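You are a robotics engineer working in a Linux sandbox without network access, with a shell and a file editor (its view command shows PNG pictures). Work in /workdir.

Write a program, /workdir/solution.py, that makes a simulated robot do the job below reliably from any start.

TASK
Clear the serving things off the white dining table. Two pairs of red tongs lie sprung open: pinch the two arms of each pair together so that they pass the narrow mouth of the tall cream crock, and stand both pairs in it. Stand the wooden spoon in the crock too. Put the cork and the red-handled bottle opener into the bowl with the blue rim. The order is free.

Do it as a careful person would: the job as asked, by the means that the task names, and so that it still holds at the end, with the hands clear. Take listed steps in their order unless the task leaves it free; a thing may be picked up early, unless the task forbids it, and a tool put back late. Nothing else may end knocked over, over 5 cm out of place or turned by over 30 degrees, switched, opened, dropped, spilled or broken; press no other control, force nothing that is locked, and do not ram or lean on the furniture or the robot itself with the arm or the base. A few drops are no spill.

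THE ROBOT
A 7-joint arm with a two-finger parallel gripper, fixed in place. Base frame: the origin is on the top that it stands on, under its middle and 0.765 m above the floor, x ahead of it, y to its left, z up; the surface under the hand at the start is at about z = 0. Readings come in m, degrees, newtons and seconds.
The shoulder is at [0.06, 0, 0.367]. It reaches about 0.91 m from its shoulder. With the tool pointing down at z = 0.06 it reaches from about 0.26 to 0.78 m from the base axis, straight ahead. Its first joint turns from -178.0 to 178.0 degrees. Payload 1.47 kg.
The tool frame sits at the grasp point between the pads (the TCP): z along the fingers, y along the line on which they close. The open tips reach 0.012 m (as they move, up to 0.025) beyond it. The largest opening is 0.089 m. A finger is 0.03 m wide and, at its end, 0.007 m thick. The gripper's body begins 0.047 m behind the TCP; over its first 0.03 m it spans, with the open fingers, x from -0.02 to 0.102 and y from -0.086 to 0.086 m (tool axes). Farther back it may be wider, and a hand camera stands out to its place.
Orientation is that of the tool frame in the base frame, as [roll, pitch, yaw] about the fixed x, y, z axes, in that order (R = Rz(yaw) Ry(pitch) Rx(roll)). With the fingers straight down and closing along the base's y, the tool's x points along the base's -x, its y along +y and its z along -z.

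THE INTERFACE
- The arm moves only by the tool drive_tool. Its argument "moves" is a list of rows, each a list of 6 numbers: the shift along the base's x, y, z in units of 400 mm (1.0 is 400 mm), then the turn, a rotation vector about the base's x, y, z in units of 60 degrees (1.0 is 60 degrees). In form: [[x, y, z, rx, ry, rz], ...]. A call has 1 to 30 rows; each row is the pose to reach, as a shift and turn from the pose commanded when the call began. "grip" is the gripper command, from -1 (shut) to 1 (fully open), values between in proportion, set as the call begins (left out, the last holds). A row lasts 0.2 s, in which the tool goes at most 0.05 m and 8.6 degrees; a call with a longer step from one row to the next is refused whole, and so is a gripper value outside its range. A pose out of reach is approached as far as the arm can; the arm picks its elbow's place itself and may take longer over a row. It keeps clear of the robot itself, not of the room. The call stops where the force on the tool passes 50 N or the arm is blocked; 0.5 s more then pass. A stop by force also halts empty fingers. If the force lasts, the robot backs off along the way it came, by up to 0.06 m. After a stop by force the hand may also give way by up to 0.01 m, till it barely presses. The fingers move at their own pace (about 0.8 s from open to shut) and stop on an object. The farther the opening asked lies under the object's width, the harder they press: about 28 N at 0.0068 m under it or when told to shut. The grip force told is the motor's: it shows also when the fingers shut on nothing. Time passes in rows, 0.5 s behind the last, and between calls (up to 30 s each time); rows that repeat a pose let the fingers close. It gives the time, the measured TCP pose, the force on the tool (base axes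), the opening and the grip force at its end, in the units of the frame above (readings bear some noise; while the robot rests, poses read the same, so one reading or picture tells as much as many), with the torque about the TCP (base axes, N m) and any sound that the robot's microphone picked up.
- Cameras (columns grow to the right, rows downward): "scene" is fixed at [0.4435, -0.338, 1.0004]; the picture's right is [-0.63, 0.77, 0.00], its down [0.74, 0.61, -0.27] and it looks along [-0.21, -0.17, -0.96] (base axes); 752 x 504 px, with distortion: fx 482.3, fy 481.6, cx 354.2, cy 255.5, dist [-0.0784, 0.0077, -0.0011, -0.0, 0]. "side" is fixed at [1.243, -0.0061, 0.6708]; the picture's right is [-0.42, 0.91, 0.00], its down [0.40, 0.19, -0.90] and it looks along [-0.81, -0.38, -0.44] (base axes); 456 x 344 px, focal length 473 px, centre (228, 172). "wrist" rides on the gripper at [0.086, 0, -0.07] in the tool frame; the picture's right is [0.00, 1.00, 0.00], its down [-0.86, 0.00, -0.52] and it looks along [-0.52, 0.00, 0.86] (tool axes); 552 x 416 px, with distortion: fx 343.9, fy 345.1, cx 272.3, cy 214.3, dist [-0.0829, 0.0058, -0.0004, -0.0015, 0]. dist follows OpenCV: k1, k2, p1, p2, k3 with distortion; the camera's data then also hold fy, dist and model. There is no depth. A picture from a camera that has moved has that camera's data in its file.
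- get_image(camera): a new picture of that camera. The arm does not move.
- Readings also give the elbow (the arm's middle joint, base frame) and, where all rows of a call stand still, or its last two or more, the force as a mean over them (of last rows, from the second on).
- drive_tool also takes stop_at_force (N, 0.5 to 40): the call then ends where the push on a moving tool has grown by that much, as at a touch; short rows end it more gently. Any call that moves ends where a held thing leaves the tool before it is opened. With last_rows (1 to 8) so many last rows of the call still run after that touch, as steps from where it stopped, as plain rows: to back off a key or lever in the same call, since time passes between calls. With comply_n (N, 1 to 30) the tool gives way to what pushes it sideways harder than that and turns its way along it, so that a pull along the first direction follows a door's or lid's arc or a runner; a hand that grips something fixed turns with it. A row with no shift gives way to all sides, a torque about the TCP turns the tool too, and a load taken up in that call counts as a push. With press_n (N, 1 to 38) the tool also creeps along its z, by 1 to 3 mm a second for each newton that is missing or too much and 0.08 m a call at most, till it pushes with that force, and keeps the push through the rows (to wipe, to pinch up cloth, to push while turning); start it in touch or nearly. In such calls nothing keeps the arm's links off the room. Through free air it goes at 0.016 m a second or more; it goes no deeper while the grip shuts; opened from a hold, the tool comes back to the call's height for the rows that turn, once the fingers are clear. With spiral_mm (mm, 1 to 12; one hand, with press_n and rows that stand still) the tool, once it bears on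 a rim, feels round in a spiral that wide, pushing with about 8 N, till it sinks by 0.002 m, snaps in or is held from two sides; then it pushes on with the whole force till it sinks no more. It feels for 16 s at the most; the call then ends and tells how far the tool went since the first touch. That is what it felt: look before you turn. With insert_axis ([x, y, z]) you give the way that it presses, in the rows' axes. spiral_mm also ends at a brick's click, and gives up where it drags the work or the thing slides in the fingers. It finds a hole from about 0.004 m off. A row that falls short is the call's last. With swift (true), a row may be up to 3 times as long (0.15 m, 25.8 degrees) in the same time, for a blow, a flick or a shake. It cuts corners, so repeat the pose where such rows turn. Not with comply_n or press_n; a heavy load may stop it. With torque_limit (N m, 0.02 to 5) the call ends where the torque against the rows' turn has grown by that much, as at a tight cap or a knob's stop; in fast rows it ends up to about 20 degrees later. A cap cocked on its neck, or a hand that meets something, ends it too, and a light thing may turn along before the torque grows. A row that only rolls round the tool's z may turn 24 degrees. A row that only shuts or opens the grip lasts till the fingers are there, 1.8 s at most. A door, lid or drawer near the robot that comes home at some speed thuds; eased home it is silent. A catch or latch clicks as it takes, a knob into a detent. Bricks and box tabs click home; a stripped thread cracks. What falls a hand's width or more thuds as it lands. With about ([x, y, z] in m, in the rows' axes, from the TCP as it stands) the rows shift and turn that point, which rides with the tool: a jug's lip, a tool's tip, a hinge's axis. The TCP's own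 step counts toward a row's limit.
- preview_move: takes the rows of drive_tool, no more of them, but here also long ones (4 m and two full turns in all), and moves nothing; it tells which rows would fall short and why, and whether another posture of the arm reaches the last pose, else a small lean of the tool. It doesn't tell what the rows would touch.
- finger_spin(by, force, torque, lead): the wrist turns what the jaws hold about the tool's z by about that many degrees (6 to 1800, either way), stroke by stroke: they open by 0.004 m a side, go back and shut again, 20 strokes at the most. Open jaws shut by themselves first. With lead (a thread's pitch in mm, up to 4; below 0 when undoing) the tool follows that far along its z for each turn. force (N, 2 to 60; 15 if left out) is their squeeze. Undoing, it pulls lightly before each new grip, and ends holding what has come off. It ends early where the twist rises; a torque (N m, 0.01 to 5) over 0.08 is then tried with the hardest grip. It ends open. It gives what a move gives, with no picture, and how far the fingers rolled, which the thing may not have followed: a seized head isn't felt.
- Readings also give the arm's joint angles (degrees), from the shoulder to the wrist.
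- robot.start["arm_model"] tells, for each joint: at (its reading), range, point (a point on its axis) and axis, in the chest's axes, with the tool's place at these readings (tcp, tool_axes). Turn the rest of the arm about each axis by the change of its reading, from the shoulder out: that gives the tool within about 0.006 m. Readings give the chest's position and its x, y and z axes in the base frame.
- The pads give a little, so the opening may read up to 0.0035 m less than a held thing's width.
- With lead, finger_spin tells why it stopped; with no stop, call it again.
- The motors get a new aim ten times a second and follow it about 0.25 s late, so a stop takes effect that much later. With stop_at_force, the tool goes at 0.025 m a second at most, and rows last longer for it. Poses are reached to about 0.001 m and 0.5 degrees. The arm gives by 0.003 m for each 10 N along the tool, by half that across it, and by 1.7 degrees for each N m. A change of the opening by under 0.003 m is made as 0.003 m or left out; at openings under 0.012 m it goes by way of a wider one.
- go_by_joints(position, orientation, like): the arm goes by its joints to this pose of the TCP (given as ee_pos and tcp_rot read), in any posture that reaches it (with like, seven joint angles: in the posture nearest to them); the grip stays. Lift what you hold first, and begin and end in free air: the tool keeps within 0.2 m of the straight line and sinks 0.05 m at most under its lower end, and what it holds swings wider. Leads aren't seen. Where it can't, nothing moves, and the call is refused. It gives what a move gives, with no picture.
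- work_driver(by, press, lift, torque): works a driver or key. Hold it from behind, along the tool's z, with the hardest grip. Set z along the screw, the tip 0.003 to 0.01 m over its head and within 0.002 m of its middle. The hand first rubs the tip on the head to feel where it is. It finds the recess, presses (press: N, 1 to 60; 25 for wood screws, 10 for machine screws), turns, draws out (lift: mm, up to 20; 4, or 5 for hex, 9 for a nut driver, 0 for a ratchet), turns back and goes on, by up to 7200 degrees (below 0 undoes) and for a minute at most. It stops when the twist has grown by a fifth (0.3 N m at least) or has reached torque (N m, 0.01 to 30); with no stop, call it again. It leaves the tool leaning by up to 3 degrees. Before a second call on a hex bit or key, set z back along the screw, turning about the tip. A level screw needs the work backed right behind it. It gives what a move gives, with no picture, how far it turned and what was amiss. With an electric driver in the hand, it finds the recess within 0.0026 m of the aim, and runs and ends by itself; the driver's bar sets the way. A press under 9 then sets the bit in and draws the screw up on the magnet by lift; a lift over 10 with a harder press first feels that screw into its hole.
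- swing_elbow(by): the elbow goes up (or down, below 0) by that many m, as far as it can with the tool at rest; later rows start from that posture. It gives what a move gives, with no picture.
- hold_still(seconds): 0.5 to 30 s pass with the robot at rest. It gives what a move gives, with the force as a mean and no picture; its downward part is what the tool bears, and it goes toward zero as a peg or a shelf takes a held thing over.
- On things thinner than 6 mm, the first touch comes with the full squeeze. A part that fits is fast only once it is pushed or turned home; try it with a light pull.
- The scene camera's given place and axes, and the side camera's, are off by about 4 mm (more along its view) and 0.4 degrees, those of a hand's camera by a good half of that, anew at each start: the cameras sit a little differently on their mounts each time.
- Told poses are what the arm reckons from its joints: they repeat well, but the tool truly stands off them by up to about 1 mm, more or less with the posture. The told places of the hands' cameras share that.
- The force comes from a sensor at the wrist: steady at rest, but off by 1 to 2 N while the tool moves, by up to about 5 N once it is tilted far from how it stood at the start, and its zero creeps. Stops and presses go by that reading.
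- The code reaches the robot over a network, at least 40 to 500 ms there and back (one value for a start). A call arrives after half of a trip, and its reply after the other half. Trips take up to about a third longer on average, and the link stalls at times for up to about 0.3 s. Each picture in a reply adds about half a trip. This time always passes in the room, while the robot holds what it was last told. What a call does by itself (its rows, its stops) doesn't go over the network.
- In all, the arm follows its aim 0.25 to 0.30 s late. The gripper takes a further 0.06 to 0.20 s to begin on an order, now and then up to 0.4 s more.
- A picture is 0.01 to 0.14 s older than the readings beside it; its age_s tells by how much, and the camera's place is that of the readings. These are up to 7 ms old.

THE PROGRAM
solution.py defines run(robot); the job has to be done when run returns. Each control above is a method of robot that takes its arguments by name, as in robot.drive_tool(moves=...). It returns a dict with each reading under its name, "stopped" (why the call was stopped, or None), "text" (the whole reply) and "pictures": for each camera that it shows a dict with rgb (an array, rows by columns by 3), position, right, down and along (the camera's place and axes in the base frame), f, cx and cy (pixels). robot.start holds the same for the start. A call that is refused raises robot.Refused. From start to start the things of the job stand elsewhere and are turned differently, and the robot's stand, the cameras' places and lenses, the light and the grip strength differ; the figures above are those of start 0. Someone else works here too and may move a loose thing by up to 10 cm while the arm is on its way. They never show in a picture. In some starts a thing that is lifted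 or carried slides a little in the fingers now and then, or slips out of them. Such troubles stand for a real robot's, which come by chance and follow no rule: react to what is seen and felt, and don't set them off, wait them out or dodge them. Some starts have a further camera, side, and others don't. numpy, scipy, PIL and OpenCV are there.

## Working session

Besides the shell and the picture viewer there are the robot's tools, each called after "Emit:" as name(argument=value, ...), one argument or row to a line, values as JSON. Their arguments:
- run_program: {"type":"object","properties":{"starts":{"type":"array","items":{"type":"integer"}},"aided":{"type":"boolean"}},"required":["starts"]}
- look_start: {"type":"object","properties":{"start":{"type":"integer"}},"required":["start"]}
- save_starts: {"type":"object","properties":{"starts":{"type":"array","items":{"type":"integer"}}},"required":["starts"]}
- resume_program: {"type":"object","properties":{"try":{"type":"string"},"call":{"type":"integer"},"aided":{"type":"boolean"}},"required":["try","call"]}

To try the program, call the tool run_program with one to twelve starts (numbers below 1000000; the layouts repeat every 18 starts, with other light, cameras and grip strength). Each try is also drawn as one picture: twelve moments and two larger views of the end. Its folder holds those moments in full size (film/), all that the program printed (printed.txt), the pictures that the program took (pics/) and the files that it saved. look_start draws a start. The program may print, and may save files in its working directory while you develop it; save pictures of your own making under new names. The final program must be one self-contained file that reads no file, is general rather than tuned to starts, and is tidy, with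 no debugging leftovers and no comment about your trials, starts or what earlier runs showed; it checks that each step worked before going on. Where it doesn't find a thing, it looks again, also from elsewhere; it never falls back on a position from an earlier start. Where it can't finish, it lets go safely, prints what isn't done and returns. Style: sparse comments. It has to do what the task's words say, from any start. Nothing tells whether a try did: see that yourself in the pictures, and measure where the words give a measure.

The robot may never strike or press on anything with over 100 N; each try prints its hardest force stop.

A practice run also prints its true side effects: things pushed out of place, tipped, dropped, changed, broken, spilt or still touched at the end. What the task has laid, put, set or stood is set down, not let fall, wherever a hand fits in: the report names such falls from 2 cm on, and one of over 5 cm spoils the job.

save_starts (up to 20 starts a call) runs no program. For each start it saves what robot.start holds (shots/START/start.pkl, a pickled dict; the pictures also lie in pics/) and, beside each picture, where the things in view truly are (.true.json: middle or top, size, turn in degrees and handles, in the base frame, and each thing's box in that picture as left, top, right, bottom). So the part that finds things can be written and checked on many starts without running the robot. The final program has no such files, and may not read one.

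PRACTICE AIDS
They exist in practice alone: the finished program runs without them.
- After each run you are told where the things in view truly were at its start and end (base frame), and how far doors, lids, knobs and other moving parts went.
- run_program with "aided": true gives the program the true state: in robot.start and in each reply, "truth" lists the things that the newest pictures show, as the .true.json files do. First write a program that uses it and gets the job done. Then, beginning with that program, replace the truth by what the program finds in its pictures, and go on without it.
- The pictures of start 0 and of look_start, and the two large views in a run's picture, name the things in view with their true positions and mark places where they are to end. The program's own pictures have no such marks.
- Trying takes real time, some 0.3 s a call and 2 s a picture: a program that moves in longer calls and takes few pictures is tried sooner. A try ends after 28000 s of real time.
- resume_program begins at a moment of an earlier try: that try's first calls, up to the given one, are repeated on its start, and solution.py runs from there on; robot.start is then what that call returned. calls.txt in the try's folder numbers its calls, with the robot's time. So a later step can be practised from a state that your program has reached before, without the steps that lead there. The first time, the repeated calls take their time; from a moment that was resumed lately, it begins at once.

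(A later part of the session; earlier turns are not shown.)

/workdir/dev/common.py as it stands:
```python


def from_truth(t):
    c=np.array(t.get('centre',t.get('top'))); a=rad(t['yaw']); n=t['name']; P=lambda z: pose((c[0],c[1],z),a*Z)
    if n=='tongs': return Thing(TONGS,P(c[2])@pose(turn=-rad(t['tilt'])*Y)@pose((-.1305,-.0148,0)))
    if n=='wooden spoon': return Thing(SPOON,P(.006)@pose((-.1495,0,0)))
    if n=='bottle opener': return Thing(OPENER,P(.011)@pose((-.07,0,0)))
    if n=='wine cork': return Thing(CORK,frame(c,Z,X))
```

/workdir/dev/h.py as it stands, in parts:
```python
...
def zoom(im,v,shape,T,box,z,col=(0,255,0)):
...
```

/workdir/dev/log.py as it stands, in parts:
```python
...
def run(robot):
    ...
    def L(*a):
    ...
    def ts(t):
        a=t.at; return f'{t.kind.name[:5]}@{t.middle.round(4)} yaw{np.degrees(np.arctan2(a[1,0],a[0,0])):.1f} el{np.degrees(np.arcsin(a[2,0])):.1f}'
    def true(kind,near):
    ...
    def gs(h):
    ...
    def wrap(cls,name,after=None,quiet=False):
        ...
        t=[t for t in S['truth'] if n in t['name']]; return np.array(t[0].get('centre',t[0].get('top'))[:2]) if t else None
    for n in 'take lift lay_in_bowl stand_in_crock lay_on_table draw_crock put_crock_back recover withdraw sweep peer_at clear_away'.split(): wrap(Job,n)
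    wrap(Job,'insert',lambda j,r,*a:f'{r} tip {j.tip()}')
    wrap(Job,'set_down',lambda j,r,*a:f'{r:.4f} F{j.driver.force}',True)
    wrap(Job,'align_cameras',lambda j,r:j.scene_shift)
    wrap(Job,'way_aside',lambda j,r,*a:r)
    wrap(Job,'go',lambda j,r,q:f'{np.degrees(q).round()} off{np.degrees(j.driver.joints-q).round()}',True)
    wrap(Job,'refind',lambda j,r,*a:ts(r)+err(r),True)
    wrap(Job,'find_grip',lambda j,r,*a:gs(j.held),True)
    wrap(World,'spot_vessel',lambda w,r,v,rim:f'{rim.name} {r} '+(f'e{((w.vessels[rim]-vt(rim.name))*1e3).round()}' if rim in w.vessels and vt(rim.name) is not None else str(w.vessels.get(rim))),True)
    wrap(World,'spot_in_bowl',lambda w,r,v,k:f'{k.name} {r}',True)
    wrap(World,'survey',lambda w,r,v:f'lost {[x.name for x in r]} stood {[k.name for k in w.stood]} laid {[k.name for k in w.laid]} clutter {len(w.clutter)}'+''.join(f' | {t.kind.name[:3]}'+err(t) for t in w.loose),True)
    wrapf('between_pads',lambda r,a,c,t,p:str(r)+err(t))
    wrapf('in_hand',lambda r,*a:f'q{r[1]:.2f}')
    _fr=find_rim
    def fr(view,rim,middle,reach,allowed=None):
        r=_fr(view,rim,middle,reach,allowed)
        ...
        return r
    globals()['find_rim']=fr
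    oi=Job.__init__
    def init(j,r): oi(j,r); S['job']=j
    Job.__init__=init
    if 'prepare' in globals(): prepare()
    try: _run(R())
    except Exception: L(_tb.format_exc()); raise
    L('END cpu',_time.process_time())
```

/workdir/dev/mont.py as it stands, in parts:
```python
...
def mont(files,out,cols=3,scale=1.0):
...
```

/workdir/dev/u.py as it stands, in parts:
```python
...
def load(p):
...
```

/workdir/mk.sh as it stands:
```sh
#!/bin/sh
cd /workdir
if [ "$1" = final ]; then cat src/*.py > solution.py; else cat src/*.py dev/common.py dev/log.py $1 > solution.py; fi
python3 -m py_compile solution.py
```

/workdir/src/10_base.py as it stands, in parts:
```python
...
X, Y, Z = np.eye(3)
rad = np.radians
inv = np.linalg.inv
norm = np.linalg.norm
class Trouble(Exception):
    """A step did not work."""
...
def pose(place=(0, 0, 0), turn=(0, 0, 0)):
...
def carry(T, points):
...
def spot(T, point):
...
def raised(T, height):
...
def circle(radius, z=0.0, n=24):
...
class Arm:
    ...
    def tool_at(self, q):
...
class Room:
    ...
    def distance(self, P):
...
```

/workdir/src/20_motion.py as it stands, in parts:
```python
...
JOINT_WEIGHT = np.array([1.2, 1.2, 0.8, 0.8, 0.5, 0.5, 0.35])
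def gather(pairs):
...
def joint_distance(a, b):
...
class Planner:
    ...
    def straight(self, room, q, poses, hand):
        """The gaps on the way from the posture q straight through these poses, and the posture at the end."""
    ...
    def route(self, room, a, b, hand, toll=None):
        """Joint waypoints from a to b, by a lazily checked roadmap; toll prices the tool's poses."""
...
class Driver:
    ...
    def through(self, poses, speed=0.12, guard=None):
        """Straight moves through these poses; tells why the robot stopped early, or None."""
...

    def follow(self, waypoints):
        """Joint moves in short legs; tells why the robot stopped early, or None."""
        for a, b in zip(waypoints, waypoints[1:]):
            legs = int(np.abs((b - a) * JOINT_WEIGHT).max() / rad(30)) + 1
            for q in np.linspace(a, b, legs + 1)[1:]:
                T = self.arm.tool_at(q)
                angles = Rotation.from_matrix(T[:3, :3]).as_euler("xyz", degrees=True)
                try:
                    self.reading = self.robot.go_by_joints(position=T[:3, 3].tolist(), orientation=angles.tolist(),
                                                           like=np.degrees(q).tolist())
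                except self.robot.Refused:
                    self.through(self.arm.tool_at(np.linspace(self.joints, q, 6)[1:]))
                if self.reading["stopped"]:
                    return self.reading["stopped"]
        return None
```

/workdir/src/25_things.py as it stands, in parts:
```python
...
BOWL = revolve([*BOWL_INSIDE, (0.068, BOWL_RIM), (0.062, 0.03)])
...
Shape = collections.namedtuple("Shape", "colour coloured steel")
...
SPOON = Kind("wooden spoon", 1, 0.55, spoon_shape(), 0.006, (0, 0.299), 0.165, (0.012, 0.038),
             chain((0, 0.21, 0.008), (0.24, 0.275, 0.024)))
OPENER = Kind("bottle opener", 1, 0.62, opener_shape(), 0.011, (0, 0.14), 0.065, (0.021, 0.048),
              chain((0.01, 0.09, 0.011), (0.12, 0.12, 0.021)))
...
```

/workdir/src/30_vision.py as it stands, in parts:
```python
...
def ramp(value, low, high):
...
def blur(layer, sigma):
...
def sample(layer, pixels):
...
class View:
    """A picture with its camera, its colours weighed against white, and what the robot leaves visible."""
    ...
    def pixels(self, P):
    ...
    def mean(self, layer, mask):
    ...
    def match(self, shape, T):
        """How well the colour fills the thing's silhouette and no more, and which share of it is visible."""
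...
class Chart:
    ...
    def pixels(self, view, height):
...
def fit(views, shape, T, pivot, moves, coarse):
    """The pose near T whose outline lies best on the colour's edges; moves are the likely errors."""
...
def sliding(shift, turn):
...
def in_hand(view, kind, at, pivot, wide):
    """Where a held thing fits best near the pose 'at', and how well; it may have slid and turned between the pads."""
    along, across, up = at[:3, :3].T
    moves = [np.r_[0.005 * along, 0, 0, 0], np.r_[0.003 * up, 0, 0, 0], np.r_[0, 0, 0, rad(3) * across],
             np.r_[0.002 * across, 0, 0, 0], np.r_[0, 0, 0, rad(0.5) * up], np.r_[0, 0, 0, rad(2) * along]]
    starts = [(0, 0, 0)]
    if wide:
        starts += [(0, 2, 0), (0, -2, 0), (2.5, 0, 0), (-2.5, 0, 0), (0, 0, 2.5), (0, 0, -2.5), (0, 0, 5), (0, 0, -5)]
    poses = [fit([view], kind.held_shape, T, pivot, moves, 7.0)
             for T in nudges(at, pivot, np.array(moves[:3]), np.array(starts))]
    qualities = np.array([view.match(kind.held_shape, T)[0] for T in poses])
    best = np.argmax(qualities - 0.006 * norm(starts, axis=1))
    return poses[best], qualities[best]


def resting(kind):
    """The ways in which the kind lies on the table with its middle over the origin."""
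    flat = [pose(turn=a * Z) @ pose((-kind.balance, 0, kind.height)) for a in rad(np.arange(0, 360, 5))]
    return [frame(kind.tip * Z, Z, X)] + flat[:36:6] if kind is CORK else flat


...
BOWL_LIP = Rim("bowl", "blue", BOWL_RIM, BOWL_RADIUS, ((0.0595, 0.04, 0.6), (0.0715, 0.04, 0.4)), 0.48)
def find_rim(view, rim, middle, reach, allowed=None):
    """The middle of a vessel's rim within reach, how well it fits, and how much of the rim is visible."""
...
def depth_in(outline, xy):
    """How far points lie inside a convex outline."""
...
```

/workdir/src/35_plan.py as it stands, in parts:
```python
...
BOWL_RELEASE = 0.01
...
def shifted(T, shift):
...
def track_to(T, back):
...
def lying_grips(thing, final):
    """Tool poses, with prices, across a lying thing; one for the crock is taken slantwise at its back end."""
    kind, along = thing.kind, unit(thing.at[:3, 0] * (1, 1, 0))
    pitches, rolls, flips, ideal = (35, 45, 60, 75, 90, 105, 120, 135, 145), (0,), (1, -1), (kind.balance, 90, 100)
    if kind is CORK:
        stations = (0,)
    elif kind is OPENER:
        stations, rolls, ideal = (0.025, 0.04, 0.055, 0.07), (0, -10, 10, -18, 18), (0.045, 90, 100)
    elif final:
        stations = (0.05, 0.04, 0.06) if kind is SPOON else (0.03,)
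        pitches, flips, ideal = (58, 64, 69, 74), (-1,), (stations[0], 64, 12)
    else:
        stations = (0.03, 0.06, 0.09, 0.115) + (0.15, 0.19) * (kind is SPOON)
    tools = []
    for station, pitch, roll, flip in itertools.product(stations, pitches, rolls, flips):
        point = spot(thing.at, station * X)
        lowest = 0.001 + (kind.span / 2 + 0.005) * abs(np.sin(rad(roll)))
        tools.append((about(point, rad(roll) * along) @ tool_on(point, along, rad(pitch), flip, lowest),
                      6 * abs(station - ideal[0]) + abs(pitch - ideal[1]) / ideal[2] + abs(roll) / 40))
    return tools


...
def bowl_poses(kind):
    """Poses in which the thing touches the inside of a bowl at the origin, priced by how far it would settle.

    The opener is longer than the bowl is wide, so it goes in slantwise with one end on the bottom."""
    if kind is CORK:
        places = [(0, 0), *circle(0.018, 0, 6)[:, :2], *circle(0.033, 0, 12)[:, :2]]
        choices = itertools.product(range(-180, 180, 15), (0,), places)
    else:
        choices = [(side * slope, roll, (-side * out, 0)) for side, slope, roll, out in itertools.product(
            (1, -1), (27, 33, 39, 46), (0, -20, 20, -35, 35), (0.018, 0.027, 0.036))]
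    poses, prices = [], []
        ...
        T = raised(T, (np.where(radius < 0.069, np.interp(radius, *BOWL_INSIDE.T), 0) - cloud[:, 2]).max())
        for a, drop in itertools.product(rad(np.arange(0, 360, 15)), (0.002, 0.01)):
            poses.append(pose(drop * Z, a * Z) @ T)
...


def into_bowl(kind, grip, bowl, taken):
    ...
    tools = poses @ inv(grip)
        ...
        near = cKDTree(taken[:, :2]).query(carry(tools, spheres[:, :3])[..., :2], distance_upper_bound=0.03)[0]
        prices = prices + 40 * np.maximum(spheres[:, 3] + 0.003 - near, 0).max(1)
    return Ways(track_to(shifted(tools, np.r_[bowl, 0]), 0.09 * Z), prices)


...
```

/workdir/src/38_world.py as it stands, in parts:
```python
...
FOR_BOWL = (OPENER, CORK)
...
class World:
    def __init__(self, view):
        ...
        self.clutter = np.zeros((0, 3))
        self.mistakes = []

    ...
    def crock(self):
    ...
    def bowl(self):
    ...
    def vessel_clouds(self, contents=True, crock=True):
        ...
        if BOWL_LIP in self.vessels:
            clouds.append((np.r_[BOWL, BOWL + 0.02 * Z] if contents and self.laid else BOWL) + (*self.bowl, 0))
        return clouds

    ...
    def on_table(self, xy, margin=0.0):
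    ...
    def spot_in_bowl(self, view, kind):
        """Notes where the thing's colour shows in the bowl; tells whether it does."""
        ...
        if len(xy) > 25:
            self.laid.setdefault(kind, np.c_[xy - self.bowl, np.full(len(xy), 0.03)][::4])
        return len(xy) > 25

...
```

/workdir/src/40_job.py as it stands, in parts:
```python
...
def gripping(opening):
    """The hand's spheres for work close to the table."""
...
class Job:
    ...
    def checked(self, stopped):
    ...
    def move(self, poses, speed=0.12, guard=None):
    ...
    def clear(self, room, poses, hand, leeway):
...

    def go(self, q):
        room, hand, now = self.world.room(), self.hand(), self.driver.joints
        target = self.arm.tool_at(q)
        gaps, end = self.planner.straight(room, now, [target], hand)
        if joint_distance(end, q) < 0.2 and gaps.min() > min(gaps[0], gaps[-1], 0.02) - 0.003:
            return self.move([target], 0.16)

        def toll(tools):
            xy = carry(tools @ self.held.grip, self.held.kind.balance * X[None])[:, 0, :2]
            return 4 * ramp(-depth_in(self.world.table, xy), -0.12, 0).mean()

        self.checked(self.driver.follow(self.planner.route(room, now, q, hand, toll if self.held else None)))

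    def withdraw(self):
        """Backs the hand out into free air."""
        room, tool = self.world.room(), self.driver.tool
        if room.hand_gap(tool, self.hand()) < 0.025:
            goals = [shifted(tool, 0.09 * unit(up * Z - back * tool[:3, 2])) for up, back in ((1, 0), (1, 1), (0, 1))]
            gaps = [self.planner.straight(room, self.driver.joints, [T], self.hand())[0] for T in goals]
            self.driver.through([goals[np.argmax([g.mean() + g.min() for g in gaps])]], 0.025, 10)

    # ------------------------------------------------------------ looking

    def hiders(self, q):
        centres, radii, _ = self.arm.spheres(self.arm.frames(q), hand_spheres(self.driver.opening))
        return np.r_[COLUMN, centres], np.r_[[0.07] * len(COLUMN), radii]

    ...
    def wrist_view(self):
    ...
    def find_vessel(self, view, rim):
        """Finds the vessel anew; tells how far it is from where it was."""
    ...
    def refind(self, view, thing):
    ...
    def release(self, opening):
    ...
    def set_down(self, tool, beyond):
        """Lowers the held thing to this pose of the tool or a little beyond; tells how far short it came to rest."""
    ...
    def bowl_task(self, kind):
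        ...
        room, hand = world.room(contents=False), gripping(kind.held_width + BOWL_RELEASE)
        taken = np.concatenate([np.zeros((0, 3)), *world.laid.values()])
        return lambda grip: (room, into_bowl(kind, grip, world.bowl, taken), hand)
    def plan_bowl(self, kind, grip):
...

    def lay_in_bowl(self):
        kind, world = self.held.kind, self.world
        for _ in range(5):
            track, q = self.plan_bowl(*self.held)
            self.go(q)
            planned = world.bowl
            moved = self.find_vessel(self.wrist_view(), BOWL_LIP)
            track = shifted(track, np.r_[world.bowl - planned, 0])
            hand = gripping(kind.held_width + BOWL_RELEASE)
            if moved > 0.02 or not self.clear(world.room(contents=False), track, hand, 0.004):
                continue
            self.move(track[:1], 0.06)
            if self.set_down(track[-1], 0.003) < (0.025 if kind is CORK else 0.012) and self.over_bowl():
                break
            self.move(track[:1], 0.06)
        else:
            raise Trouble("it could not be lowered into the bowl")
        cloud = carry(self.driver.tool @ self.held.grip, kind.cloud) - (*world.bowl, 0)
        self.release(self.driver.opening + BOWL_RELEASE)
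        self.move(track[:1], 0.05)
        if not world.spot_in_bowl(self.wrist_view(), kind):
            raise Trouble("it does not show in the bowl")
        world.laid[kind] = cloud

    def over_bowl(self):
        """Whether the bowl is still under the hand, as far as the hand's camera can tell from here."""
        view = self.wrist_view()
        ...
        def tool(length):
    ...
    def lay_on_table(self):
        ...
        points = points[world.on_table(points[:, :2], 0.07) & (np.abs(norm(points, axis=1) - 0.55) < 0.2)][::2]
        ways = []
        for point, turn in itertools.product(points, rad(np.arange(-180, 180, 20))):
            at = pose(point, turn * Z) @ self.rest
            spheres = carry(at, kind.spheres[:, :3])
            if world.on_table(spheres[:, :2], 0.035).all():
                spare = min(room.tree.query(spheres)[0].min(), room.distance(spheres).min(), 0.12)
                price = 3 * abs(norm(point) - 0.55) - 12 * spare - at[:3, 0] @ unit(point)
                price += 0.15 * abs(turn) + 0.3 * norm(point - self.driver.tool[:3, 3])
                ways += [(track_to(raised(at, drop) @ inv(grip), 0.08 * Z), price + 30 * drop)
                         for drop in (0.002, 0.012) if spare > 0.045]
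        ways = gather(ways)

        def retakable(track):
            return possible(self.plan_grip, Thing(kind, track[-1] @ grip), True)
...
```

```bash
cd /workdir && python3 - <<'EOF'
p='src/20_motion.py'; s=open(p).read()
a=s.index('    def follow(')
s=s[:a]+'''    def swing(self, a, b, splits=2):
        """A joint move, in halves if the robot refuses it; tells why the robot stopped early, or None."""
        T = self.arm.tool_at(b)
        angles = Rotation.from_matrix(T[:3, :3]).as_euler("xyz", degrees=True)
        try:
            self.reading = self.robot.go_by_joints(position=T[:3, 3].tolist(), orientation=angles.tolist(),
                                                   like=np.degrees(b).tolist())
        except self.robot.Refused:
            if not splits:
                return self.through([T])
            return self.swing(a, (a + b) / 2, splits - 1) or self.swing((a + b) / 2, b, splits - 1)
        return self.reading["stopped"]
'''
open(p,'w').write(s)

p='src/40_job.py'; s=open(p).read()
a=s.index('    def go(self'); b=s.index('    def withdraw')
s=s[:a]+'''    def go(self, q):
        room, hand, target = self.world.room(), self.hand(), self.arm.tool_at(q)

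        def toll(tools):
            xy = carry(tools @ self.held.grip, self.held.kind.balance * X[None])[:, 0, :2]
            return 4 * ramp(-depth_in(self.world.table, xy), -0.12, 0).mean()

        for _ in range(4):
            gaps, end = self.planner.straight(room, self.driver.joints, [target], hand)
            if joint_distance(end, q) < 0.2 and gaps.min() > min(gaps[0], gaps[-1], 0.02) - 0.003:
                return self.move([target], 0.16)
            if self.follow(self.planner.route(room, self.driver.joints, q, hand, toll if self.held else None)):
                return
        raise Trouble("the arm does not keep to its way")

    def follow(self, waypoints):
        """Joint moves in short legs; tells whether the elbow and wrist kept to them."""
        for a, b in zip(waypoints, waypoints[1:]):
            legs = np.linspace(a, b, int(np.abs((b - a) * JOINT_WEIGHT).max() / rad(30)) + 2)
            for start, end in zip(legs, legs[1:]):
                self.checked(self.driver.swing(start, end))
                if norm(self.hiders(end)[0] - self.hiders(self.driver.joints)[0], axis=1).max() > 0.035:
                    return False
        return True

'''+s[b:]

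a=s.index('    def lay_in_bowl'); b=s.index('    def over_bowl')
s=s[:a]+'''    def lay_in_bowl(self):
        kind, world = self.held.kind, self.world
        for leeway in (0.012, 0.012, 0.012, 0.018, 0.028):
            track, q = self.plan_bowl(*self.held)
            self.go(q)
            planned = world.bowl
            moved = self.find_vessel(self.wrist_view(), BOWL_LIP)
            track = shifted(track, np.r_[world.bowl - planned, 0])
            hand = gripping(kind.held_width + BOWL_RELEASE)
            if moved > 0.02 or not self.clear(world.room(contents=False), track, hand, 0.004):
                continue
            self.move(track[:1], 0.06)
            if self.set_down(track[-1], 0.003) > leeway:
                cloud = carry(self.driver.tool @ self.held.grip, kind.cloud)
                world.bumps.append(cloud[cloud[:, 2] < cloud[:, 2].min() + 0.005].mean(0) - (*world.bowl, 0))
            elif self.over_bowl():
                break
            self.move(track[:1], 0.06)
        else:
            raise Trouble("it could not be lowered into the bowl")
        self.release(self.driver.opening + BOWL_RELEASE)
        self.move(track[:1], 0.05)
        if not world.spot_in_bowl(self.wrist_view(), kind):
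            raise Trouble("it does not show in the bowl")

'''+s[b:]
s=s.replace("taken = np.concatenate([np.zeros((0, 3)), *world.laid.values()])","taken = np.vstack([np.zeros((0, 3)), *world.laid.values(), *world.bumps])")

a=s.index('        ways = []\n        for point, turn in'); b=s.index('        ways = gather(ways)\n\n        def retakable')
s=s[:a]+'''        ways = []
        for point, turn in itertools.product(points, rad(np.arange(-180, 180, 20))):
            at = pose(point, turn * Z) @ self.rest
            spheres = carry(at, kind.spheres[:, :3])
            spare = min(room.tree.query(spheres)[0].min(), room.distance(spheres).min(), 0.09)
            if spare > 0.045 and world.on_table(spheres[:, :2], 0.035).all():
                wrist = point if kind in FOR_BOWL else spot(at, -0.08 * X)
                price = 6 * max(abs(norm(wrist[:2]) - 0.48) - 0.08, 0) - 12 * spare
                price += 0.15 * abs(turn) + norm(point - self.driver.tool[:3, 3])
                ways += [(track_to(raised(at, drop) @ inv(grip), 0.08 * Z), price + 30 * drop) for drop in (0.002, 0.012)]
'''+s[b:]
open(p,'w').write(s)

p='src/35_plan.py'; s=open(p).read()
s=s.replace("pitches, flips, ideal = (58, 64, 69, 74), (-1,), (stations[0], 64, 12)","pitches, flips, ideal = (54, 59, 64, 68), (-1,), (stations[0], 63, 12)")
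s=s.replace("prices = prices + 40 * np.maximum(spheres[:, 3] + 0.003 - near, 0).max(1)","prices = prices + 90 * np.maximum(spheres[:, 3] + 0.004 - near, 0).max(1)")
s=s.replace("for a, drop in itertools.product(rad(np.arange(0, 360, 15)), (0.002, 0.01)):","for a, drop in itertools.product(rad(np.arange(0, 360, 15)), (0.002, 0.009)):")
s=s.replace("places = [(0, 0), *circle(0.018, 0, 6)[:, :2], *circle(0.033, 0, 12)[:, :2]]","places = [(0, 0), *circle(0.02, 0, 8)[:, :2], *circle(0.03, 0, 12)[:, :2], *circle(0.037, 0, 12)[:, :2]]")
open(p,'w').write(s)

p='src/30_vision.py'; s=open(p).read()
s=s.replace("    moves = [np.r_[0.005 * along, 0, 0, 0], np.r_[0.003 * up","    slide = 0.0008 if kind is SPOON else 0.005\n    moves = [np.r_[slide * along, 0, 0, 0], np.r_[0.003 * up")
s=s.replace('''def resting(kind):''','''def leaning_opener(view, bowl):
    """The pose in which the opener leans in the bowl."""
    poses = np.array([pose((*bowl, 0), a * Z) @ pose((-side * 0.027, 0, 0.052), side * rad(31) * Y) @ pose(-0.07 * X)
                      for a in rad(np.arange(0, 360, 6)) for side in (1, -1)])
    handle = view.pixels(carry(poses, np.linspace(0.005 * X, 0.085 * X, 12)))
    at = poses[sample(blur(view.layers["red"], 2), handle).mean(1).argmax()]
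    return fit([view], OPENER.shape, at, spot(at, 0.045 * X), sliding(0.008, 0.15), 6.0)


def resting(kind):''')
open(p,'w').write(s)

p='src/38_world.py'; s=open(p).read()
s=s.replace('''            self.laid.setdefault(kind, np.c_[xy - self.bowl, np.full(len(xy), 0.03)][::4])
''','''            points = np.c_[xy, np.full(len(xy), 0.03)][::4]
            points = carry(leaning_opener(view, self.bowl), kind.cloud) if kind is OPENER else points
            self.laid[kind] = points - (*self.bowl, 0)
''')
s=s.replace("self.mistakes = []","self.mistakes, self.bumps = [], []")
s=s.replace("clouds.append((np.r_[BOWL, BOWL + 0.02 * Z] if contents and self.laid else BOWL) + (*self.bowl, 0))","clouds.append(np.vstack([BOWL, *(self.laid.values() if contents else ())]) + (*self.bowl, 0))")
open(p,'w').write(s)

p='dev/log.py'; s=open(p).read()
s=s.replace("np.arcsin(a[2,0])","np.arcsin(np.clip(a[2,0],-1,1))")
s=s.replace("    wrap(Job,'find_grip',lambda j,r,*a:gs(j.held),True)","""    def raw(j):
        at=j.driver.tool@j.held.grip; m=spot(at,.13*X); c=[t for t in S['truth'] if t['name']==j.held.kind.name and norm(np.array(t['centre'])-m)<.06]
        if c: print(json.dumps(dict(at=at.tolist(),tool=j.driver.tool.tolist(),t=c[0],pic=S['pic'])),file=G,flush=True)
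        return ''
    import json; G=open('held.txt','w')
    wrap(Job,'find_grip',lambda j,r,*a:gs(j.held)+raw(j),True)""")
s=s.replace("    L('END cpu',_time.process_time())","    L('END cpu',_time.process_time()); json.dump(S['truth'],open('end.json','w'))")
open(p,'w').write(s)
EOF
cat > /tmp/g.py <<'EOF'
exec(open('/workdir/dev/h.py').read())
ims=[]
for s,b in ((2,(.221,-.807)),(6,(.184,-.778)),(13,(.184,-.778)),(15,(.149,-.744))):
  fs=sorted(glob.glob(f'runs/012_start{s}/pics/*_scene.png'))
  for f in (fs[4],fs[-1]):
    p=load(f); v=View(p,[],np.zeros(0),False); b=find_rim(v,BOWL_LIP,np.array(b),.03)[0]; t0=time.time(); at=leaning_opener(v,b); print(s,spot(at,.07*X),round(time.time()-t0,1))
    c=v.pixels(np.r_[b,.05][None])[0].astype(int); ims.append(zoom(p['rgb'][...,::-1].copy(),v,Shape('red',OPENER.shape.coloured+OPENER.shape.steel,[]),at,(c[0]-55,c[1]-55,c[0]+55,c[1]+55),3))
mont(ims,'v/p.jpg',4)
EOF
python3 /tmp/g.py; (N=2 python3 /tmp/f.py 0 1 2 3 > /tmp/o1 &  N=2 python3 /tmp/f.py 12 14 15 16 > /tmp/o2; wait) 2>/dev/null; cat /tmp/o1 /tmp/o2
```

```text
2 [ 0.2387 -0.7973  0.052 ] 0.0
2 [ 0.244  -0.8038  0.052 ] 0.0
6 [ 0.159  -0.7776  0.052 ] 0.0
6 [ 0.1562 -0.7802  0.052 ] 0.0
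13 [ 0.1978 -0.7676  0.052 ] 0.0
13 [ 0.2008 -0.7681  0.052 ] 0.0
15 [ 0.1552 -0.7743  0.052 ] 0.0
15 [ 0.1623 -0.7749  0.052 ] 0.0
0 | bot x68 d59v r0.94 g9 b51^ s-27 z70 low25 r0.95  9s | cor x31 d48^ r0.93 g26 b48^ s90 z45 low23 r0.93 near10 5s 
1 | bot x35 d75^ r0.88 g1 b48^ s27 z58 low23 r0.93  10s | cor x31 d60^ r0.58 g50 b60^ s90 z38 low16 r0.91 near9 6s 
2 | bot x68 d59v r0.94 g9 b51^ s-27 z70 low25 r0.95  9s | DRAW [0.04  0.069] 3s | cor x29 d38^ r0.97 g11 b38^ s90 z45 low23 r0.89 near8 4s 
3 | bot x35 d75v r0.81 g8 b48v s27 z57 low23 r0.94  13s | cor x15 d75^ r0.70 g39 b75^ s90 z38 low16 r0.90 near2 6s 
12 | bot x35 d75^ r0.88 g2 b54v s-33 z61 low9 r0.91  12s | cor x31 d60v r0.91 g20 b45v s75 z48 low24 r0.83 near6 4s 
14 | bot x50 d75^ r0.80 g10 b48^ s27 z58 low23 r0.88  13s | cor x31 d60^ r0.58 g48 b60^ s90 z32 low10 r0.89 near3 6s 
15 | bot x50 d75^ r0.80 g10 b48^ s27 z51 low16 r0.88  13s | cor x31 d60^ r0.86 g36 b60^ s90 z32 low10 r0.89 near3 5s 
16 | bot x35 d75^ r0.88 g1 b48^ s27 z58 low23 r0.93  11s | cor x31 d60^ r0.65 g50 b60^ s90 z38 low16 r0.91 near9 6s 
```

View /workdir/v/p.jpg

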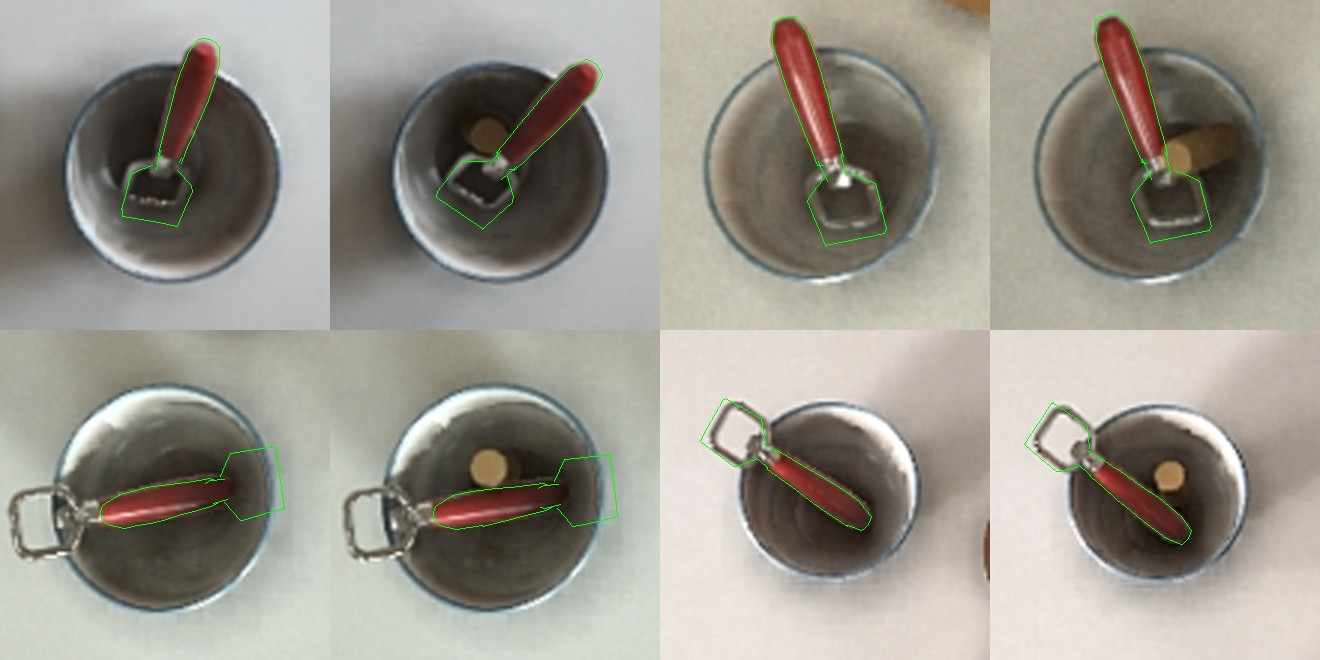

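```bash
cd /workdir && python3 - <<'EOF'
p='src/30_vision.py'; s=open(p).read()
a=s.index('def leaning_opener'); b=s.index('def resting')
s=s[:a]+'''def leaning_opener(view, bowl):
    """The pose in which the opener leans in the bowl, with its head down or up."""
    red, fits = blur(view.layers["red"], 2), []
    for side in (1, -1):
        poses = np.array([pose((*bowl, 0), a * Z) @ pose((-side * 0.027, 0, 0.052), side * rad(31) * Y) @ pose(-0.07 * X)
                          for a in rad(np.arange(0, 360, 6))])
        guess = poses[sample(red, view.pixels(carry(poses, np.linspace(0.005 * X, 0.085 * X, 12)))).mean(1).argmax()]
        at = fit([view], OPENER.shape, guess, spot(guess, 0.045 * X), sliding(0.008, 0.15), 6.0)
        fits.append((view.match(OPENER.shape, at)[0] - 10 * abs((inv(guess) @ at)[0, 3]), at))
    return max(fits, key=lambda pair: pair[0])[1]


'''+s[b:]
open(p,'w').write(s)
p='src/35_plan.py'; s=open(p).read()
s=s.replace("(0.002, 0.009)):","(0.002, 0.007, 0.012)):")
open(p,'w').write(s)
EOF
python3 /tmp/g.py; N=2 python3 /tmp/f.py 0 1 2>/dev/null; ./mk.sh
```

```text
2 [ 0.2387 -0.7973  0.052 ] 0.0
2 [ 0.244  -0.8038  0.052 ] 0.0
6 [ 0.159  -0.7776  0.052 ] 0.0
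6 [ 0.1562 -0.7802  0.052 ] 0.0
13 [ 0.1978 -0.7676  0.052 ] 0.0
13 [ 0.2008 -0.7681  0.052 ] 0.0
15 [ 0.1552 -0.7743  0.052 ] 0.0
15 [ 0.1623 -0.7749  0.052 ] 0.0
0 | bot x68 d59v r0.94 g9 b51^ s-27 z68 low23 r0.93  9s | cor x31 d48^ r0.93 g26 b33^ s75 z50 low26 r0.93 near5 5s 
1 | bot x35 d75^ r0.88 g1 b48^ s27 z56 low21 r0.93  10s | cor x30 d75^ r0.65 g50 b60^ s75 z38 low14 r0.92 near11 7s 
```

Emit:
run_program(
  starts=[0,3,8,15,16,11],
  aided=true,
)

```text
start 0: the program ran to its end; ended at 306 s after 157 calls; force stops 0; side effects: none; picture: runs/013_start0/film.png
truly, at the start (base frame, m): wine cork middle [0.552, -0.615, 0.022], turned 37.0 degrees; breakfast bowl middle [0.219, -0.813, 0.033], turned 135.0 degrees; bottle opener middle [0.064, -0.601, 0.012], turned 135.0 degrees; wooden spoon middle [0.219, -0.615, 0.008], turned -135.0 degrees; tongs middle [0.446, -0.381, 0.013], turned -135.0 degrees; tongs middle [0.276, -0.388, 0.015], turned -131.0 degrees; tied bouquet middle [0.028, -0.368, 0.214], turned 135.0 degrees; glass vase middle [0.028, -0.368, 0.118], turned 135.0 degrees; utensil crock middle [0.466, -0.667, 0.101], turned -153.0 degrees
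truly, at the end (base frame, m): wine cork middle [0.223, -0.791, 0.029], turned -8.0 degrees; breakfast bowl middle [0.219, -0.813, 0.033], turned 135.0 degrees; bottle opener middle [0.244, -0.811, 0.054], turned -162.0 degrees; wooden spoon middle [0.492, -0.669, 0.153], turned -117.0 degrees; tongs middle [0.452, -0.647, 0.157], turned 61.0 degrees; tongs middle [0.45, -0.666, 0.14], turned 102.0 degrees
truly, parts that move: remote channel button slides from 0 (shut) to 2 (open) mm: -0 at the start, -0 to -0 on the way, -0 at the end; remote power button slides from 0 (shut) to 2 (open) mm: -0 at the start, -0 to -0 on the way, -0 at the end
All done.

start 3: the program ran to its end; ended at 347 s after 156 calls; force stops 0; side effects: none; picture: runs/013_start3/film.png
truly, at the start (base frame, m): wine cork middle [0.64, 0.013, 0.022], turned -147.0 degrees; breakfast bowl middle [0.68, -0.42, 0.033], turned 180.0 degrees; bottle opener middle [0.42, -0.38, 0.012], turned 180.0 degrees; wooden spoon middle [0.54, -0.28, 0.008], turned -90.0 degrees; crock top [0.706, -0.103, 0.005], turned -95.0 degrees; tongs middle [0.535, 0.045, 0.013], turned -90.0 degrees; tongs middle [0.415, -0.015, 0.015], turned -90.0 degrees; tied bouquet middle [0.23, -0.24, 0.214], turned 180.0 degrees; glass vase middle [0.23, -0.24, 0.118], turned 180.0 degrees
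truly, at the end (base frame, m): wine cork middle [0.66, -0.426, 0.029], turned 138.0 degrees; breakfast bowl middle [0.68, -0.421, 0.033], turned -180.0 degrees; bottle opener middle [0.693, -0.45, 0.052], turned -84.0 degrees; wooden spoon middle [0.714, -0.12, 0.148], turned 76.0 degrees; tongs middle [0.681, -0.103, 0.156], turned 98.0 degrees; tongs middle [0.696, -0.115, 0.14], turned 156.0 degrees; tied bouquet middle [0.23, -0.24, 0.214], turned 180.0 degrees
truly, parts that move: remote channel button slides from 0 (shut) to 2 (open) mm: -0 at the start, -0 to -0 on the way, -0 at the end; remote power button slides from 0 (shut) to 2 (open) mm: -0 at the start, -0 to -0 on the way, -0 at the end
All done.

start 8: the program ran to its end; ended at 732 s after 307 calls; force stops 0; side effects: none; picture: runs/013_start8/film.png
truly, at the start (base frame, m): wine cork middle [0.494, -0.482, 0.022], turned 85.0 degrees; breakfast bowl middle [0.219, -0.813, 0.033], turned 135.0 degrees; bottle opener middle [0.064, -0.601, 0.012], turned 135.0 degrees; wooden spoon middle [0.219, -0.615, 0.008], turned -135.0 degrees; crock top [0.414, -0.59, 0.005], turned -129.0 degrees; tongs middle [0.446, -0.381, 0.013], turned -135.0 degrees; tongs middle [0.285, -0.399, 0.015], turned -153.0 degrees; tied bouquet middle [0.028, -0.368, 0.214], turned 135.0 degrees; glass vase middle [0.028, -0.368, 0.118], turned 135.0 degrees; utensil crock middle [0.414, -0.59, 0.101], turned -129.0 degrees
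truly, at the end (base frame, m): wine cork middle [0.219, -0.817, 0.018], turned -15.0 degrees; breakfast bowl middle [0.219, -0.812, 0.033], turned 137.0 degrees; bottle opener middle [0.217, -0.826, 0.054], turned -89.0 degrees; wooden spoon middle [0.429, -0.604, 0.15], turned -172.0 degrees; tongs middle [0.401, -0.576, 0.157], turned 87.0 degrees; tongs middle [0.401, -0.595, 0.14], turned 105.0 degrees; tied bouquet middle [0.028, -0.368, 0.214], turned 135.0 degrees
truly, parts that move: remote channel button slides from 0 (shut) to 2 (open) mm: -0 at the start, -0 to -0 on the way, -0 at the end; remote power button slides from 0 (shut) to 2 (open) mm: -0 at the start, -0 to -0 on the way, -0 at the end
bottle opener: the arm cannot get there
bottle opener: no clear way for the arm
cork: it is not where it was seen
cork: the hand cannot get at it
cork: it is not where it was seen
cork: it is not where it was seen
cork: it is not where it was seen
cork: it is not where it was seen
Not done: cork

start 15: the program ran to its end; ended at 397 s after 210 calls; force stops 0; side effects: none; picture: runs/013_start15/film.png
truly, at the start (base frame, m): wine cork middle [0.489, -0.571, 0.022], turned -121.0 degrees; breakfast bowl middle [0.148, -0.742, 0.033], turned 135.0 degrees; bottle opener middle [-0.007, -0.53, 0.012], turned 135.0 degrees; wooden spoon middle [0.148, -0.544, 0.008], turned -135.0 degrees; crock top [0.339, -0.535, 0.005], turned 109.0 degrees; tongs middle [0.375, -0.311, 0.013], turned -135.0 degrees; tongs middle [0.198, -0.309, 0.015], turned 47.0 degrees; utensil crock middle [0.339, -0.535, 0.101], turned 109.0 degrees; tied bouquet middle [-0.042, -0.297, 0.214], turned 135.0 degrees; television remote middle [0.552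, -0.453, 0.009], turned -160.0 degrees; remote channel button middle [0.558, -0.471, 0.022], slid to -0.0 (shut 0.0, open 0.002)
truly, at the end (base frame, m): wine cork middle [0.133, -0.718, 0.037], turned -91.0 degrees; breakfast bowl middle [0.149, -0.742, 0.033], turned 135.0 degrees; bottle opener middle [0.132, -0.761, 0.05], turned -123.0 degrees; wooden spoon middle [0.36, -0.552, 0.154], turned -159.0 degrees; tongs middle [0.324, -0.535, 0.14], turned 87.0 degrees; tongs middle [0.328, -0.519, 0.14], turned -17.0 degrees; tied bouquet middle [-0.042, -0.297, 0.214], turned 135.0 degrees
truly, parts that move: remote channel button slides from 0 (shut) to 2 (open) mm: -0 at the start, -0 to -0 on the way, -0 at the end; remote power button slides from 0 (shut) to 2 (open) mm: -0 at the start, -0 to -0 on the way, -0 at the end
All done.

start 16: the program ran to its end; ended at 351 s after 162 calls; force stops 0; side effects: none; picture: runs/013_start16/film.png
truly, at the start (base frame, m): wine cork middle [0.412, -0.477, 0.022], turned 91.0 degrees; breakfast bowl middle [0.184, -0.778, 0.033], turned 135.0 degrees; bottle opener middle [0.028, -0.566, 0.012], turned 135.0 degrees; wooden spoon middle [0.184, -0.58, 0.008], turned -135.0 degrees; tongs middle [0.41, -0.346, 0.013], turned -135.0 degrees; tongs middle [0.283, -0.304, 0.015], turned -135.0 degrees; utensil crock middle [0.46, -0.6, 0.101], turned -32.0 degrees; tied bouquet middle [-0.007, -0.332, 0.214], turned 135.0 degrees; remote channel button middle [0.594, -0.507, 0.022], slid to -0.0 (shut 0.0, open 0.002); television remote middle [0.587, -0.488, 0.009], turned -160.0 degrees; remote power button middle [0.607, -0.544, 0.022], slid to -0.0 (shut 0.0, open 0.002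)
truly, at the end (base frame, m): wine cork middle [0.162, -0.764, 0.029], turned 31.0 degrees; breakfast bowl middle [0.182, -0.776, 0.033], turned 136.0 degrees; bottle opener middle [0.171, -0.796, 0.05], turned -120.0 degrees; wooden spoon middle [0.487, -0.603, 0.152], turned -104.0 degrees; tongs middle [0.446, -0.582, 0.154], turned -156.0 degrees; tongs middle [0.445, -0.605, 0.14], turned 107.0 degrees; tied bouquet middle [-0.007, -0.332, 0.214], turned 135.0 degrees; glass vase middle [-0.007, -0.332, 0.118], turned 135.0 degrees
truly, parts that move: remote channel button slides from 0 (shut) to 2 (open) mm: -0 at the start, -0 to -0 on the way, -0 at the end; remote power button slides from 0 (shut) to 2 (open) mm: -0 at the start, -0 to -0 on the way, -0 at the end
All done.

start 11: the program ran to its end; ended at 322 s after 157 calls; force stops 0; side effects: none; picture: runs/013_start11/film.png
truly, at the start (base frame, m): wine cork middle [0.211, -0.446, 0.022], turned 55.0 degrees; breakfast bowl middle [0.184, -0.778, 0.033], turned 135.0 degrees; bottle opener middle [0.028, -0.566, 0.012], turned 135.0 degrees; wooden spoon middle [0.184, -0.58, 0.008], turned -135.0 degrees; crock top [0.479, -0.605, 0.005], turned -83.0 degrees; tongs middle [0.41, -0.346, 0.013], turned -135.0 degrees; tongs middle [0.283, -0.304, 0.015], turned -135.0 degrees; tied bouquet middle [-0.007, -0.332, 0.214], turned 135.0 degrees; glass vase middle [-0.007, -0.332, 0.118], turned 135.0 degrees; utensil crock middle [0.479, -0.605, 0.101], turned -83.0 degrees
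truly, at the end (base frame, m): wine cork middle [0.162, -0.765, 0.032], turned -160.0 degrees; breakfast bowl middle [0.183, -0.775, 0.033], turned 137.0 degrees; bottle opener middle [0.171, -0.797, 0.05], turned -116.0 degrees; wooden spoon middle [0.5, -0.622, 0.154], turned 172.0 degrees; crock top [0.479, -0.605, 0.005], turned -82.0 degrees; tongs middle [0.466, -0.587, 0.155], turned 98.0 degrees; tongs middle [0.464, -0.606, 0.14], turned 104.0 degrees; tied bouquet middle [-0.007, -0.332, 0.214], turned 135.0 degrees
truly, parts that move: remote channel button slides from 0 (shut) to 2 (open) mm: -0 at the start, -0 to -0 on the way, -0 at the end; remote power button slides from 0 (shut) to 2 (open) mm: -0 at the start, -0 to -0 on the way, -0 at the end
All done.
```

```bash
cd /workdir; cat > lg.sh <<'EOF'
#!/bin/sh
# key lines of a log
grep -v -E ' pic [0-9]|spot_in_bowl|-> go |peer_at|align_cam|clear_away|  lift | take |lay_in_bowl$|stand_in_crock$|  insert |in_hand q0.[6-9]|between_pads True|spot_vessel (crock|bowl) True (e\[ ?-?[0-6]\. +-?[0-6]\.\]|\[)|drive_tool grip|survey|drive_tool  stopped|find_grip|refind.*e\(-?[0-5],-?[0-5],|find_rim crock.* 0\.[3-9]. vis|find_rim bowl.* 0\.[5-9]. vis|END|withdraw|recover' /workdir/runs/$1/log.txt | sed 's/  */ /g' | cut -c1-130
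EOF
for s in 0 3 8 15 16 11; do echo == $s; ./lg.sh 013_start$s; done; grep -E 'survey|sweep' runs/013_start8/log.txt | sed 's/  */ /g' | cut -c1-220
```

```text
== 0
 71.0 c36 -> set_down -0.0024 F[-0.6 -0.1 1.9] 
 124.1 c65 -> set_down -0.0028 F[0.2 0.5 0.4] 
 166.9 c89 in_hand q0.51
 181.6 c93 -> insert True tip [ 0.4684 -0.6804 0.0013] 
 239.6 c122 -> insert True tip [ 0.4549 -0.6488 0.0084] 
 293.9 c149 -> insert True tip [ 0.4595 -0.6512 0.0244] 
== 3
 83.0 c35 -> set_down -0.0024 F[2.1 1. 2.2] 
 83.0 c36 find_rim bowl [-0.0006 -0.004 ] 0.05 vis1.00
 143.0 c61 -> set_down -0.0013 F[2. 0.3 1.2] 
 189.9 c87 in_hand q0.59
 204.3 c91 -> insert True tip [ 0.716 -0.1025 0.0082] 
 264.6 c119 -> insert True tip [ 0.6815 -0.0923 0.0131] 
 281.5 c127 -> spot_vessel crock True e[3. 7.] 
 333.9 c149 find_rim crock [ 0.0089 -0.0005] 0.26 vis0.59
 333.9 c149 -> insert True tip [ 0.6869 -0.0918 0.0263] 
== 8
 69.5 c27 between_pads False e(-58,-19,-8d)
 72.7 c29 -> refind bottl@[ 0.1605 -0.6082 0.011 ] yaw-34.4 el0.0 e(35,-24,-4d) 
 144.2 c54 -> set_down -0.0011 F[-0.1 -0.8 1.1] 
 216.1 c88 find_rim crock [ 0.004 -0.0085] 0.28 vis0.60
 216.1 c88 -> insert True tip [ 0.4174 -0.5998 0.0035] 
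 284.1 c117 -> insert True tip [ 0.4032 -0.5654 0.0122] 
 350.8 c144 -> insert True tip [ 0.4046 -0.5668 0.0277] 
 403.7 c166 !! go NoWay no clear way for the arm
 403.7 c166 !! lay_in_bowl NoWay no clear way for the arm
 403.7 c166 lay_on_table
 431.4 c171 -> set_down -0.0020 F[-0.3 -0.1 -0.3] 
 499.2 c197 -> set_down -0.0008 F[-0.8 0.4 -0.1] 
 499.2 c198 find_rim bowl [ 0.0004 -0.0102] 0.11 vis0.95
 538.0 c215 !! refind Trouble it is not where it was seen
 559.6 c226 sweep .
 566.1 c229 REFUSED go_by_joints it found no way there; nothing moved
 568.1 c231 REFUSED go_by_joints it found no way there; nothing moved
 569.9 c233 REFUSED go_by_joints it found no way there; nothing moved
 619.5 c259 way_aside cork@[ 0.055 -0.9227 0.0115] yaw53.7 el0.0
 619.5 c259 !! way_aside NoWay the hand cannot get at it
 645.7 c269 !! refind Trouble it is not where it was seen
 670.2 c280 !! refind Trouble it is not where it was seen
 695.0 c291 !! refind Trouble it is not where it was seen
 723.1 c302 !! refind Trouble it is not where it was seen
== 15
 70.8 c33 -> set_down 0.0008 F[ 0.1 -0.8 0.8] 
 70.8 c34 find_rim bowl [0.0021 0.0026] 0.08 vis0.98
 126.2 c63 -> set_down -0.0028 F[-1. -0.4 0.3] 
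 138.8 c70 -> set_down -0.0016 F[-1. -0.6 0.1] 
 148.5 c76 -> set_down 0.0162 F[-0.5 -0.6 -0.4] 
 157.2 c81 -> set_down 0.0360 F[-0.7 -0.7 -0.3] 
 169.5 c87 -> set_down -0.0008 F[-0.5 -1.2 0.4] 
 228.9 c120 -> insert True tip [ 0.3435 -0.5405 0.0031] 
 284.9 c149 -> insert True tip [ 0.3405 -0.506 0.0089] 
 315.2 c167 lay_on_table
 326.6 c171 -> set_down -0.0032 F[ 0.3 -0.3 0.2] 
 387.0 c204 -> insert True tip [ 0.3442 -0.506 0.0067] 
== 16
 6.1 c4 -> spot_vessel bowl True e[4. 7.] 
 77.3 c33 -> set_down -0.0023 F[0.8 0.2 1.7] 
 77.3 c34 find_rim bowl [0.0002 0.0008] 0.12 vis1.00
 132.0 c58 -> set_down -0.0030 F[0.6 0.2 0.7] 
 192.4 c87 -> insert True tip [ 0.4665 -0.6048 0.0031] 
 220.6 c100 between_pads False e(55,-62,-28d)
 223.3 c102 -> refind tongs@[ 0.2204 -0.2287 0.015 ] yaw-106.2 el0.0 e(-5,-7,-0d) 
 233.5 c108 -> refind tongs@[ 0.2204 -0.2278 0.015 ] yaw-106.2 el0.0 e(-5,-6,-0d) 
 277.7 c128 -> insert True tip [ 0.4515 -0.5729 0.0095] 
 314.9 c147 REFUSED go_by_joints it found no way there; nothing moved
 319.0 c150 -> spot_vessel crock True e[2. 7.] 
 338.6 c157 -> insert True tip [ 0.454 -0.571 0.0237] 
== 11
 6.2 c4 -> spot_vessel crock True e[2. 7.] 
 6.2 c4 -> spot_vessel bowl True e[3. 8.] 
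 74.6 c34 -> set_down -0.0033 F[ 0.3 0.4 -0.2] 
 130.9 c62 -> set_down 0.0043 F[ 0. -0.4 0.6] 
 130.9 c63 find_rim bowl [-0.0111 0.0064] 0.16 vis0.69
 170.6 c88 in_hand q0.52
 177.5 c91 in_hand q0.46
 191.7 c95 -> insert True tip [ 0.4853 -0.6158 0.0087] 
 251.5 c122 -> insert True tip [ 0.4678 -0.5825 0.0137] 
 287.5 c142 REFUSED go_by_joints it found no way there; nothing moved
 310.9 c151 -> insert True tip [ 0.4743 -0.5873 0.0292] 
 7.2 c4 -> survey lost [] stood [] laid [] clutter 245 | ton e(-5,-7,-0d) | ton e(-4,-3,0d) | woo e(-2,-4,0d) | bot e(-2,-1,-1d) | cor e(0,-1,0d) cpu5
 33.7 c15 -> survey lost [] stood [] laid [] clutter 219 | ton e(-7,-2,0d) | ton e(-7,-5,-0d) | woo e(-4,-0,-0d) | bot e(-5,1,-1d) | cor e(-2,1,0d) cpu5
 91.6 c35 -> survey lost [] stood [] laid [] clutter 220 | ton e(-7,-2,0d) | ton e(-8,-5,-0d) | woo e(-3,-0,-0d) | bot e(-5,-0,1d) | cor e(-2,1,0d) cpu4
 158.9 c64 -> survey lost [] stood [] laid ['cork'] clutter 219 | ton e(-7,-2,0d) | ton e(-9,-6,-0d) | woo e(-3,-0,-0d) | bot e(-5,-0,0d) cpu4
 230.2 c95 -> survey lost [] stood ['wooden spoon'] laid ['cork'] clutter 219 | ton e(-7,-2,0d) | ton e(-7,-5,-0d) | bot e(-5,-0,1d) cpu4
 297.2 c122 -> survey lost [] stood ['wooden spoon', 'tongs'] laid ['cork'] clutter 220 | ton e(-7,-5,-0d) | bot e(-5,-0,1d) cpu4
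 368.5 c153 -> survey lost [] stood ['wooden spoon', 'tongs', 'tongs'] laid ['cork'] clutter 222 | bot e(-5,-0,1d) cpu3
 441.7 c177 -> survey lost [] stood ['wooden spoon', 'tongs', 'tongs'] laid ['cork'] clutter 222 | bot e(-4,-0,2d) cpu3
 518.2 c208 -> survey lost [] stood ['wooden spoon', 'tongs', 'tongs'] laid ['bottle opener'] clutter 223 | cor e(-626,870,0d) cpu2
 545.5 c220 -> survey lost [] stood ['wooden spoon', 'tongs', 'tongs'] laid ['bottle opener'] clutter 246 cpu2
 559.6 c226 sweep .
 625.6 c263 -> survey lost [] stood ['wooden spoon', 'tongs', 'tongs'] laid ['bottle opener'] clutter 222 | cor e(-626,870,0d) cpu2
 653.2 c274 -> survey lost [] stood ['wooden spoon', 'tongs', 'tongs'] laid ['bottle opener'] clutter 222 | cor e(-622,874,0d) cpu3
 677.8 c285 -> survey lost [] stood ['wooden spoon', 'tongs', 'tongs'] laid ['bottle opener'] clutter 222 | cor e(-626,870,0d) cpu3
 702.7 c296 -> survey lost [] stood ['wooden spoon', 'tongs', 'tongs'] laid ['bottle opener'] clutter 222 | cor e(-626,870,0d) cpu3
 730.7 c307 -> survey lost [] stood ['wooden spoon', 'tongs', 'tongs'] laid ['bottle opener'] clutter 222 | cor e(-626,870,0d) cpu2
```

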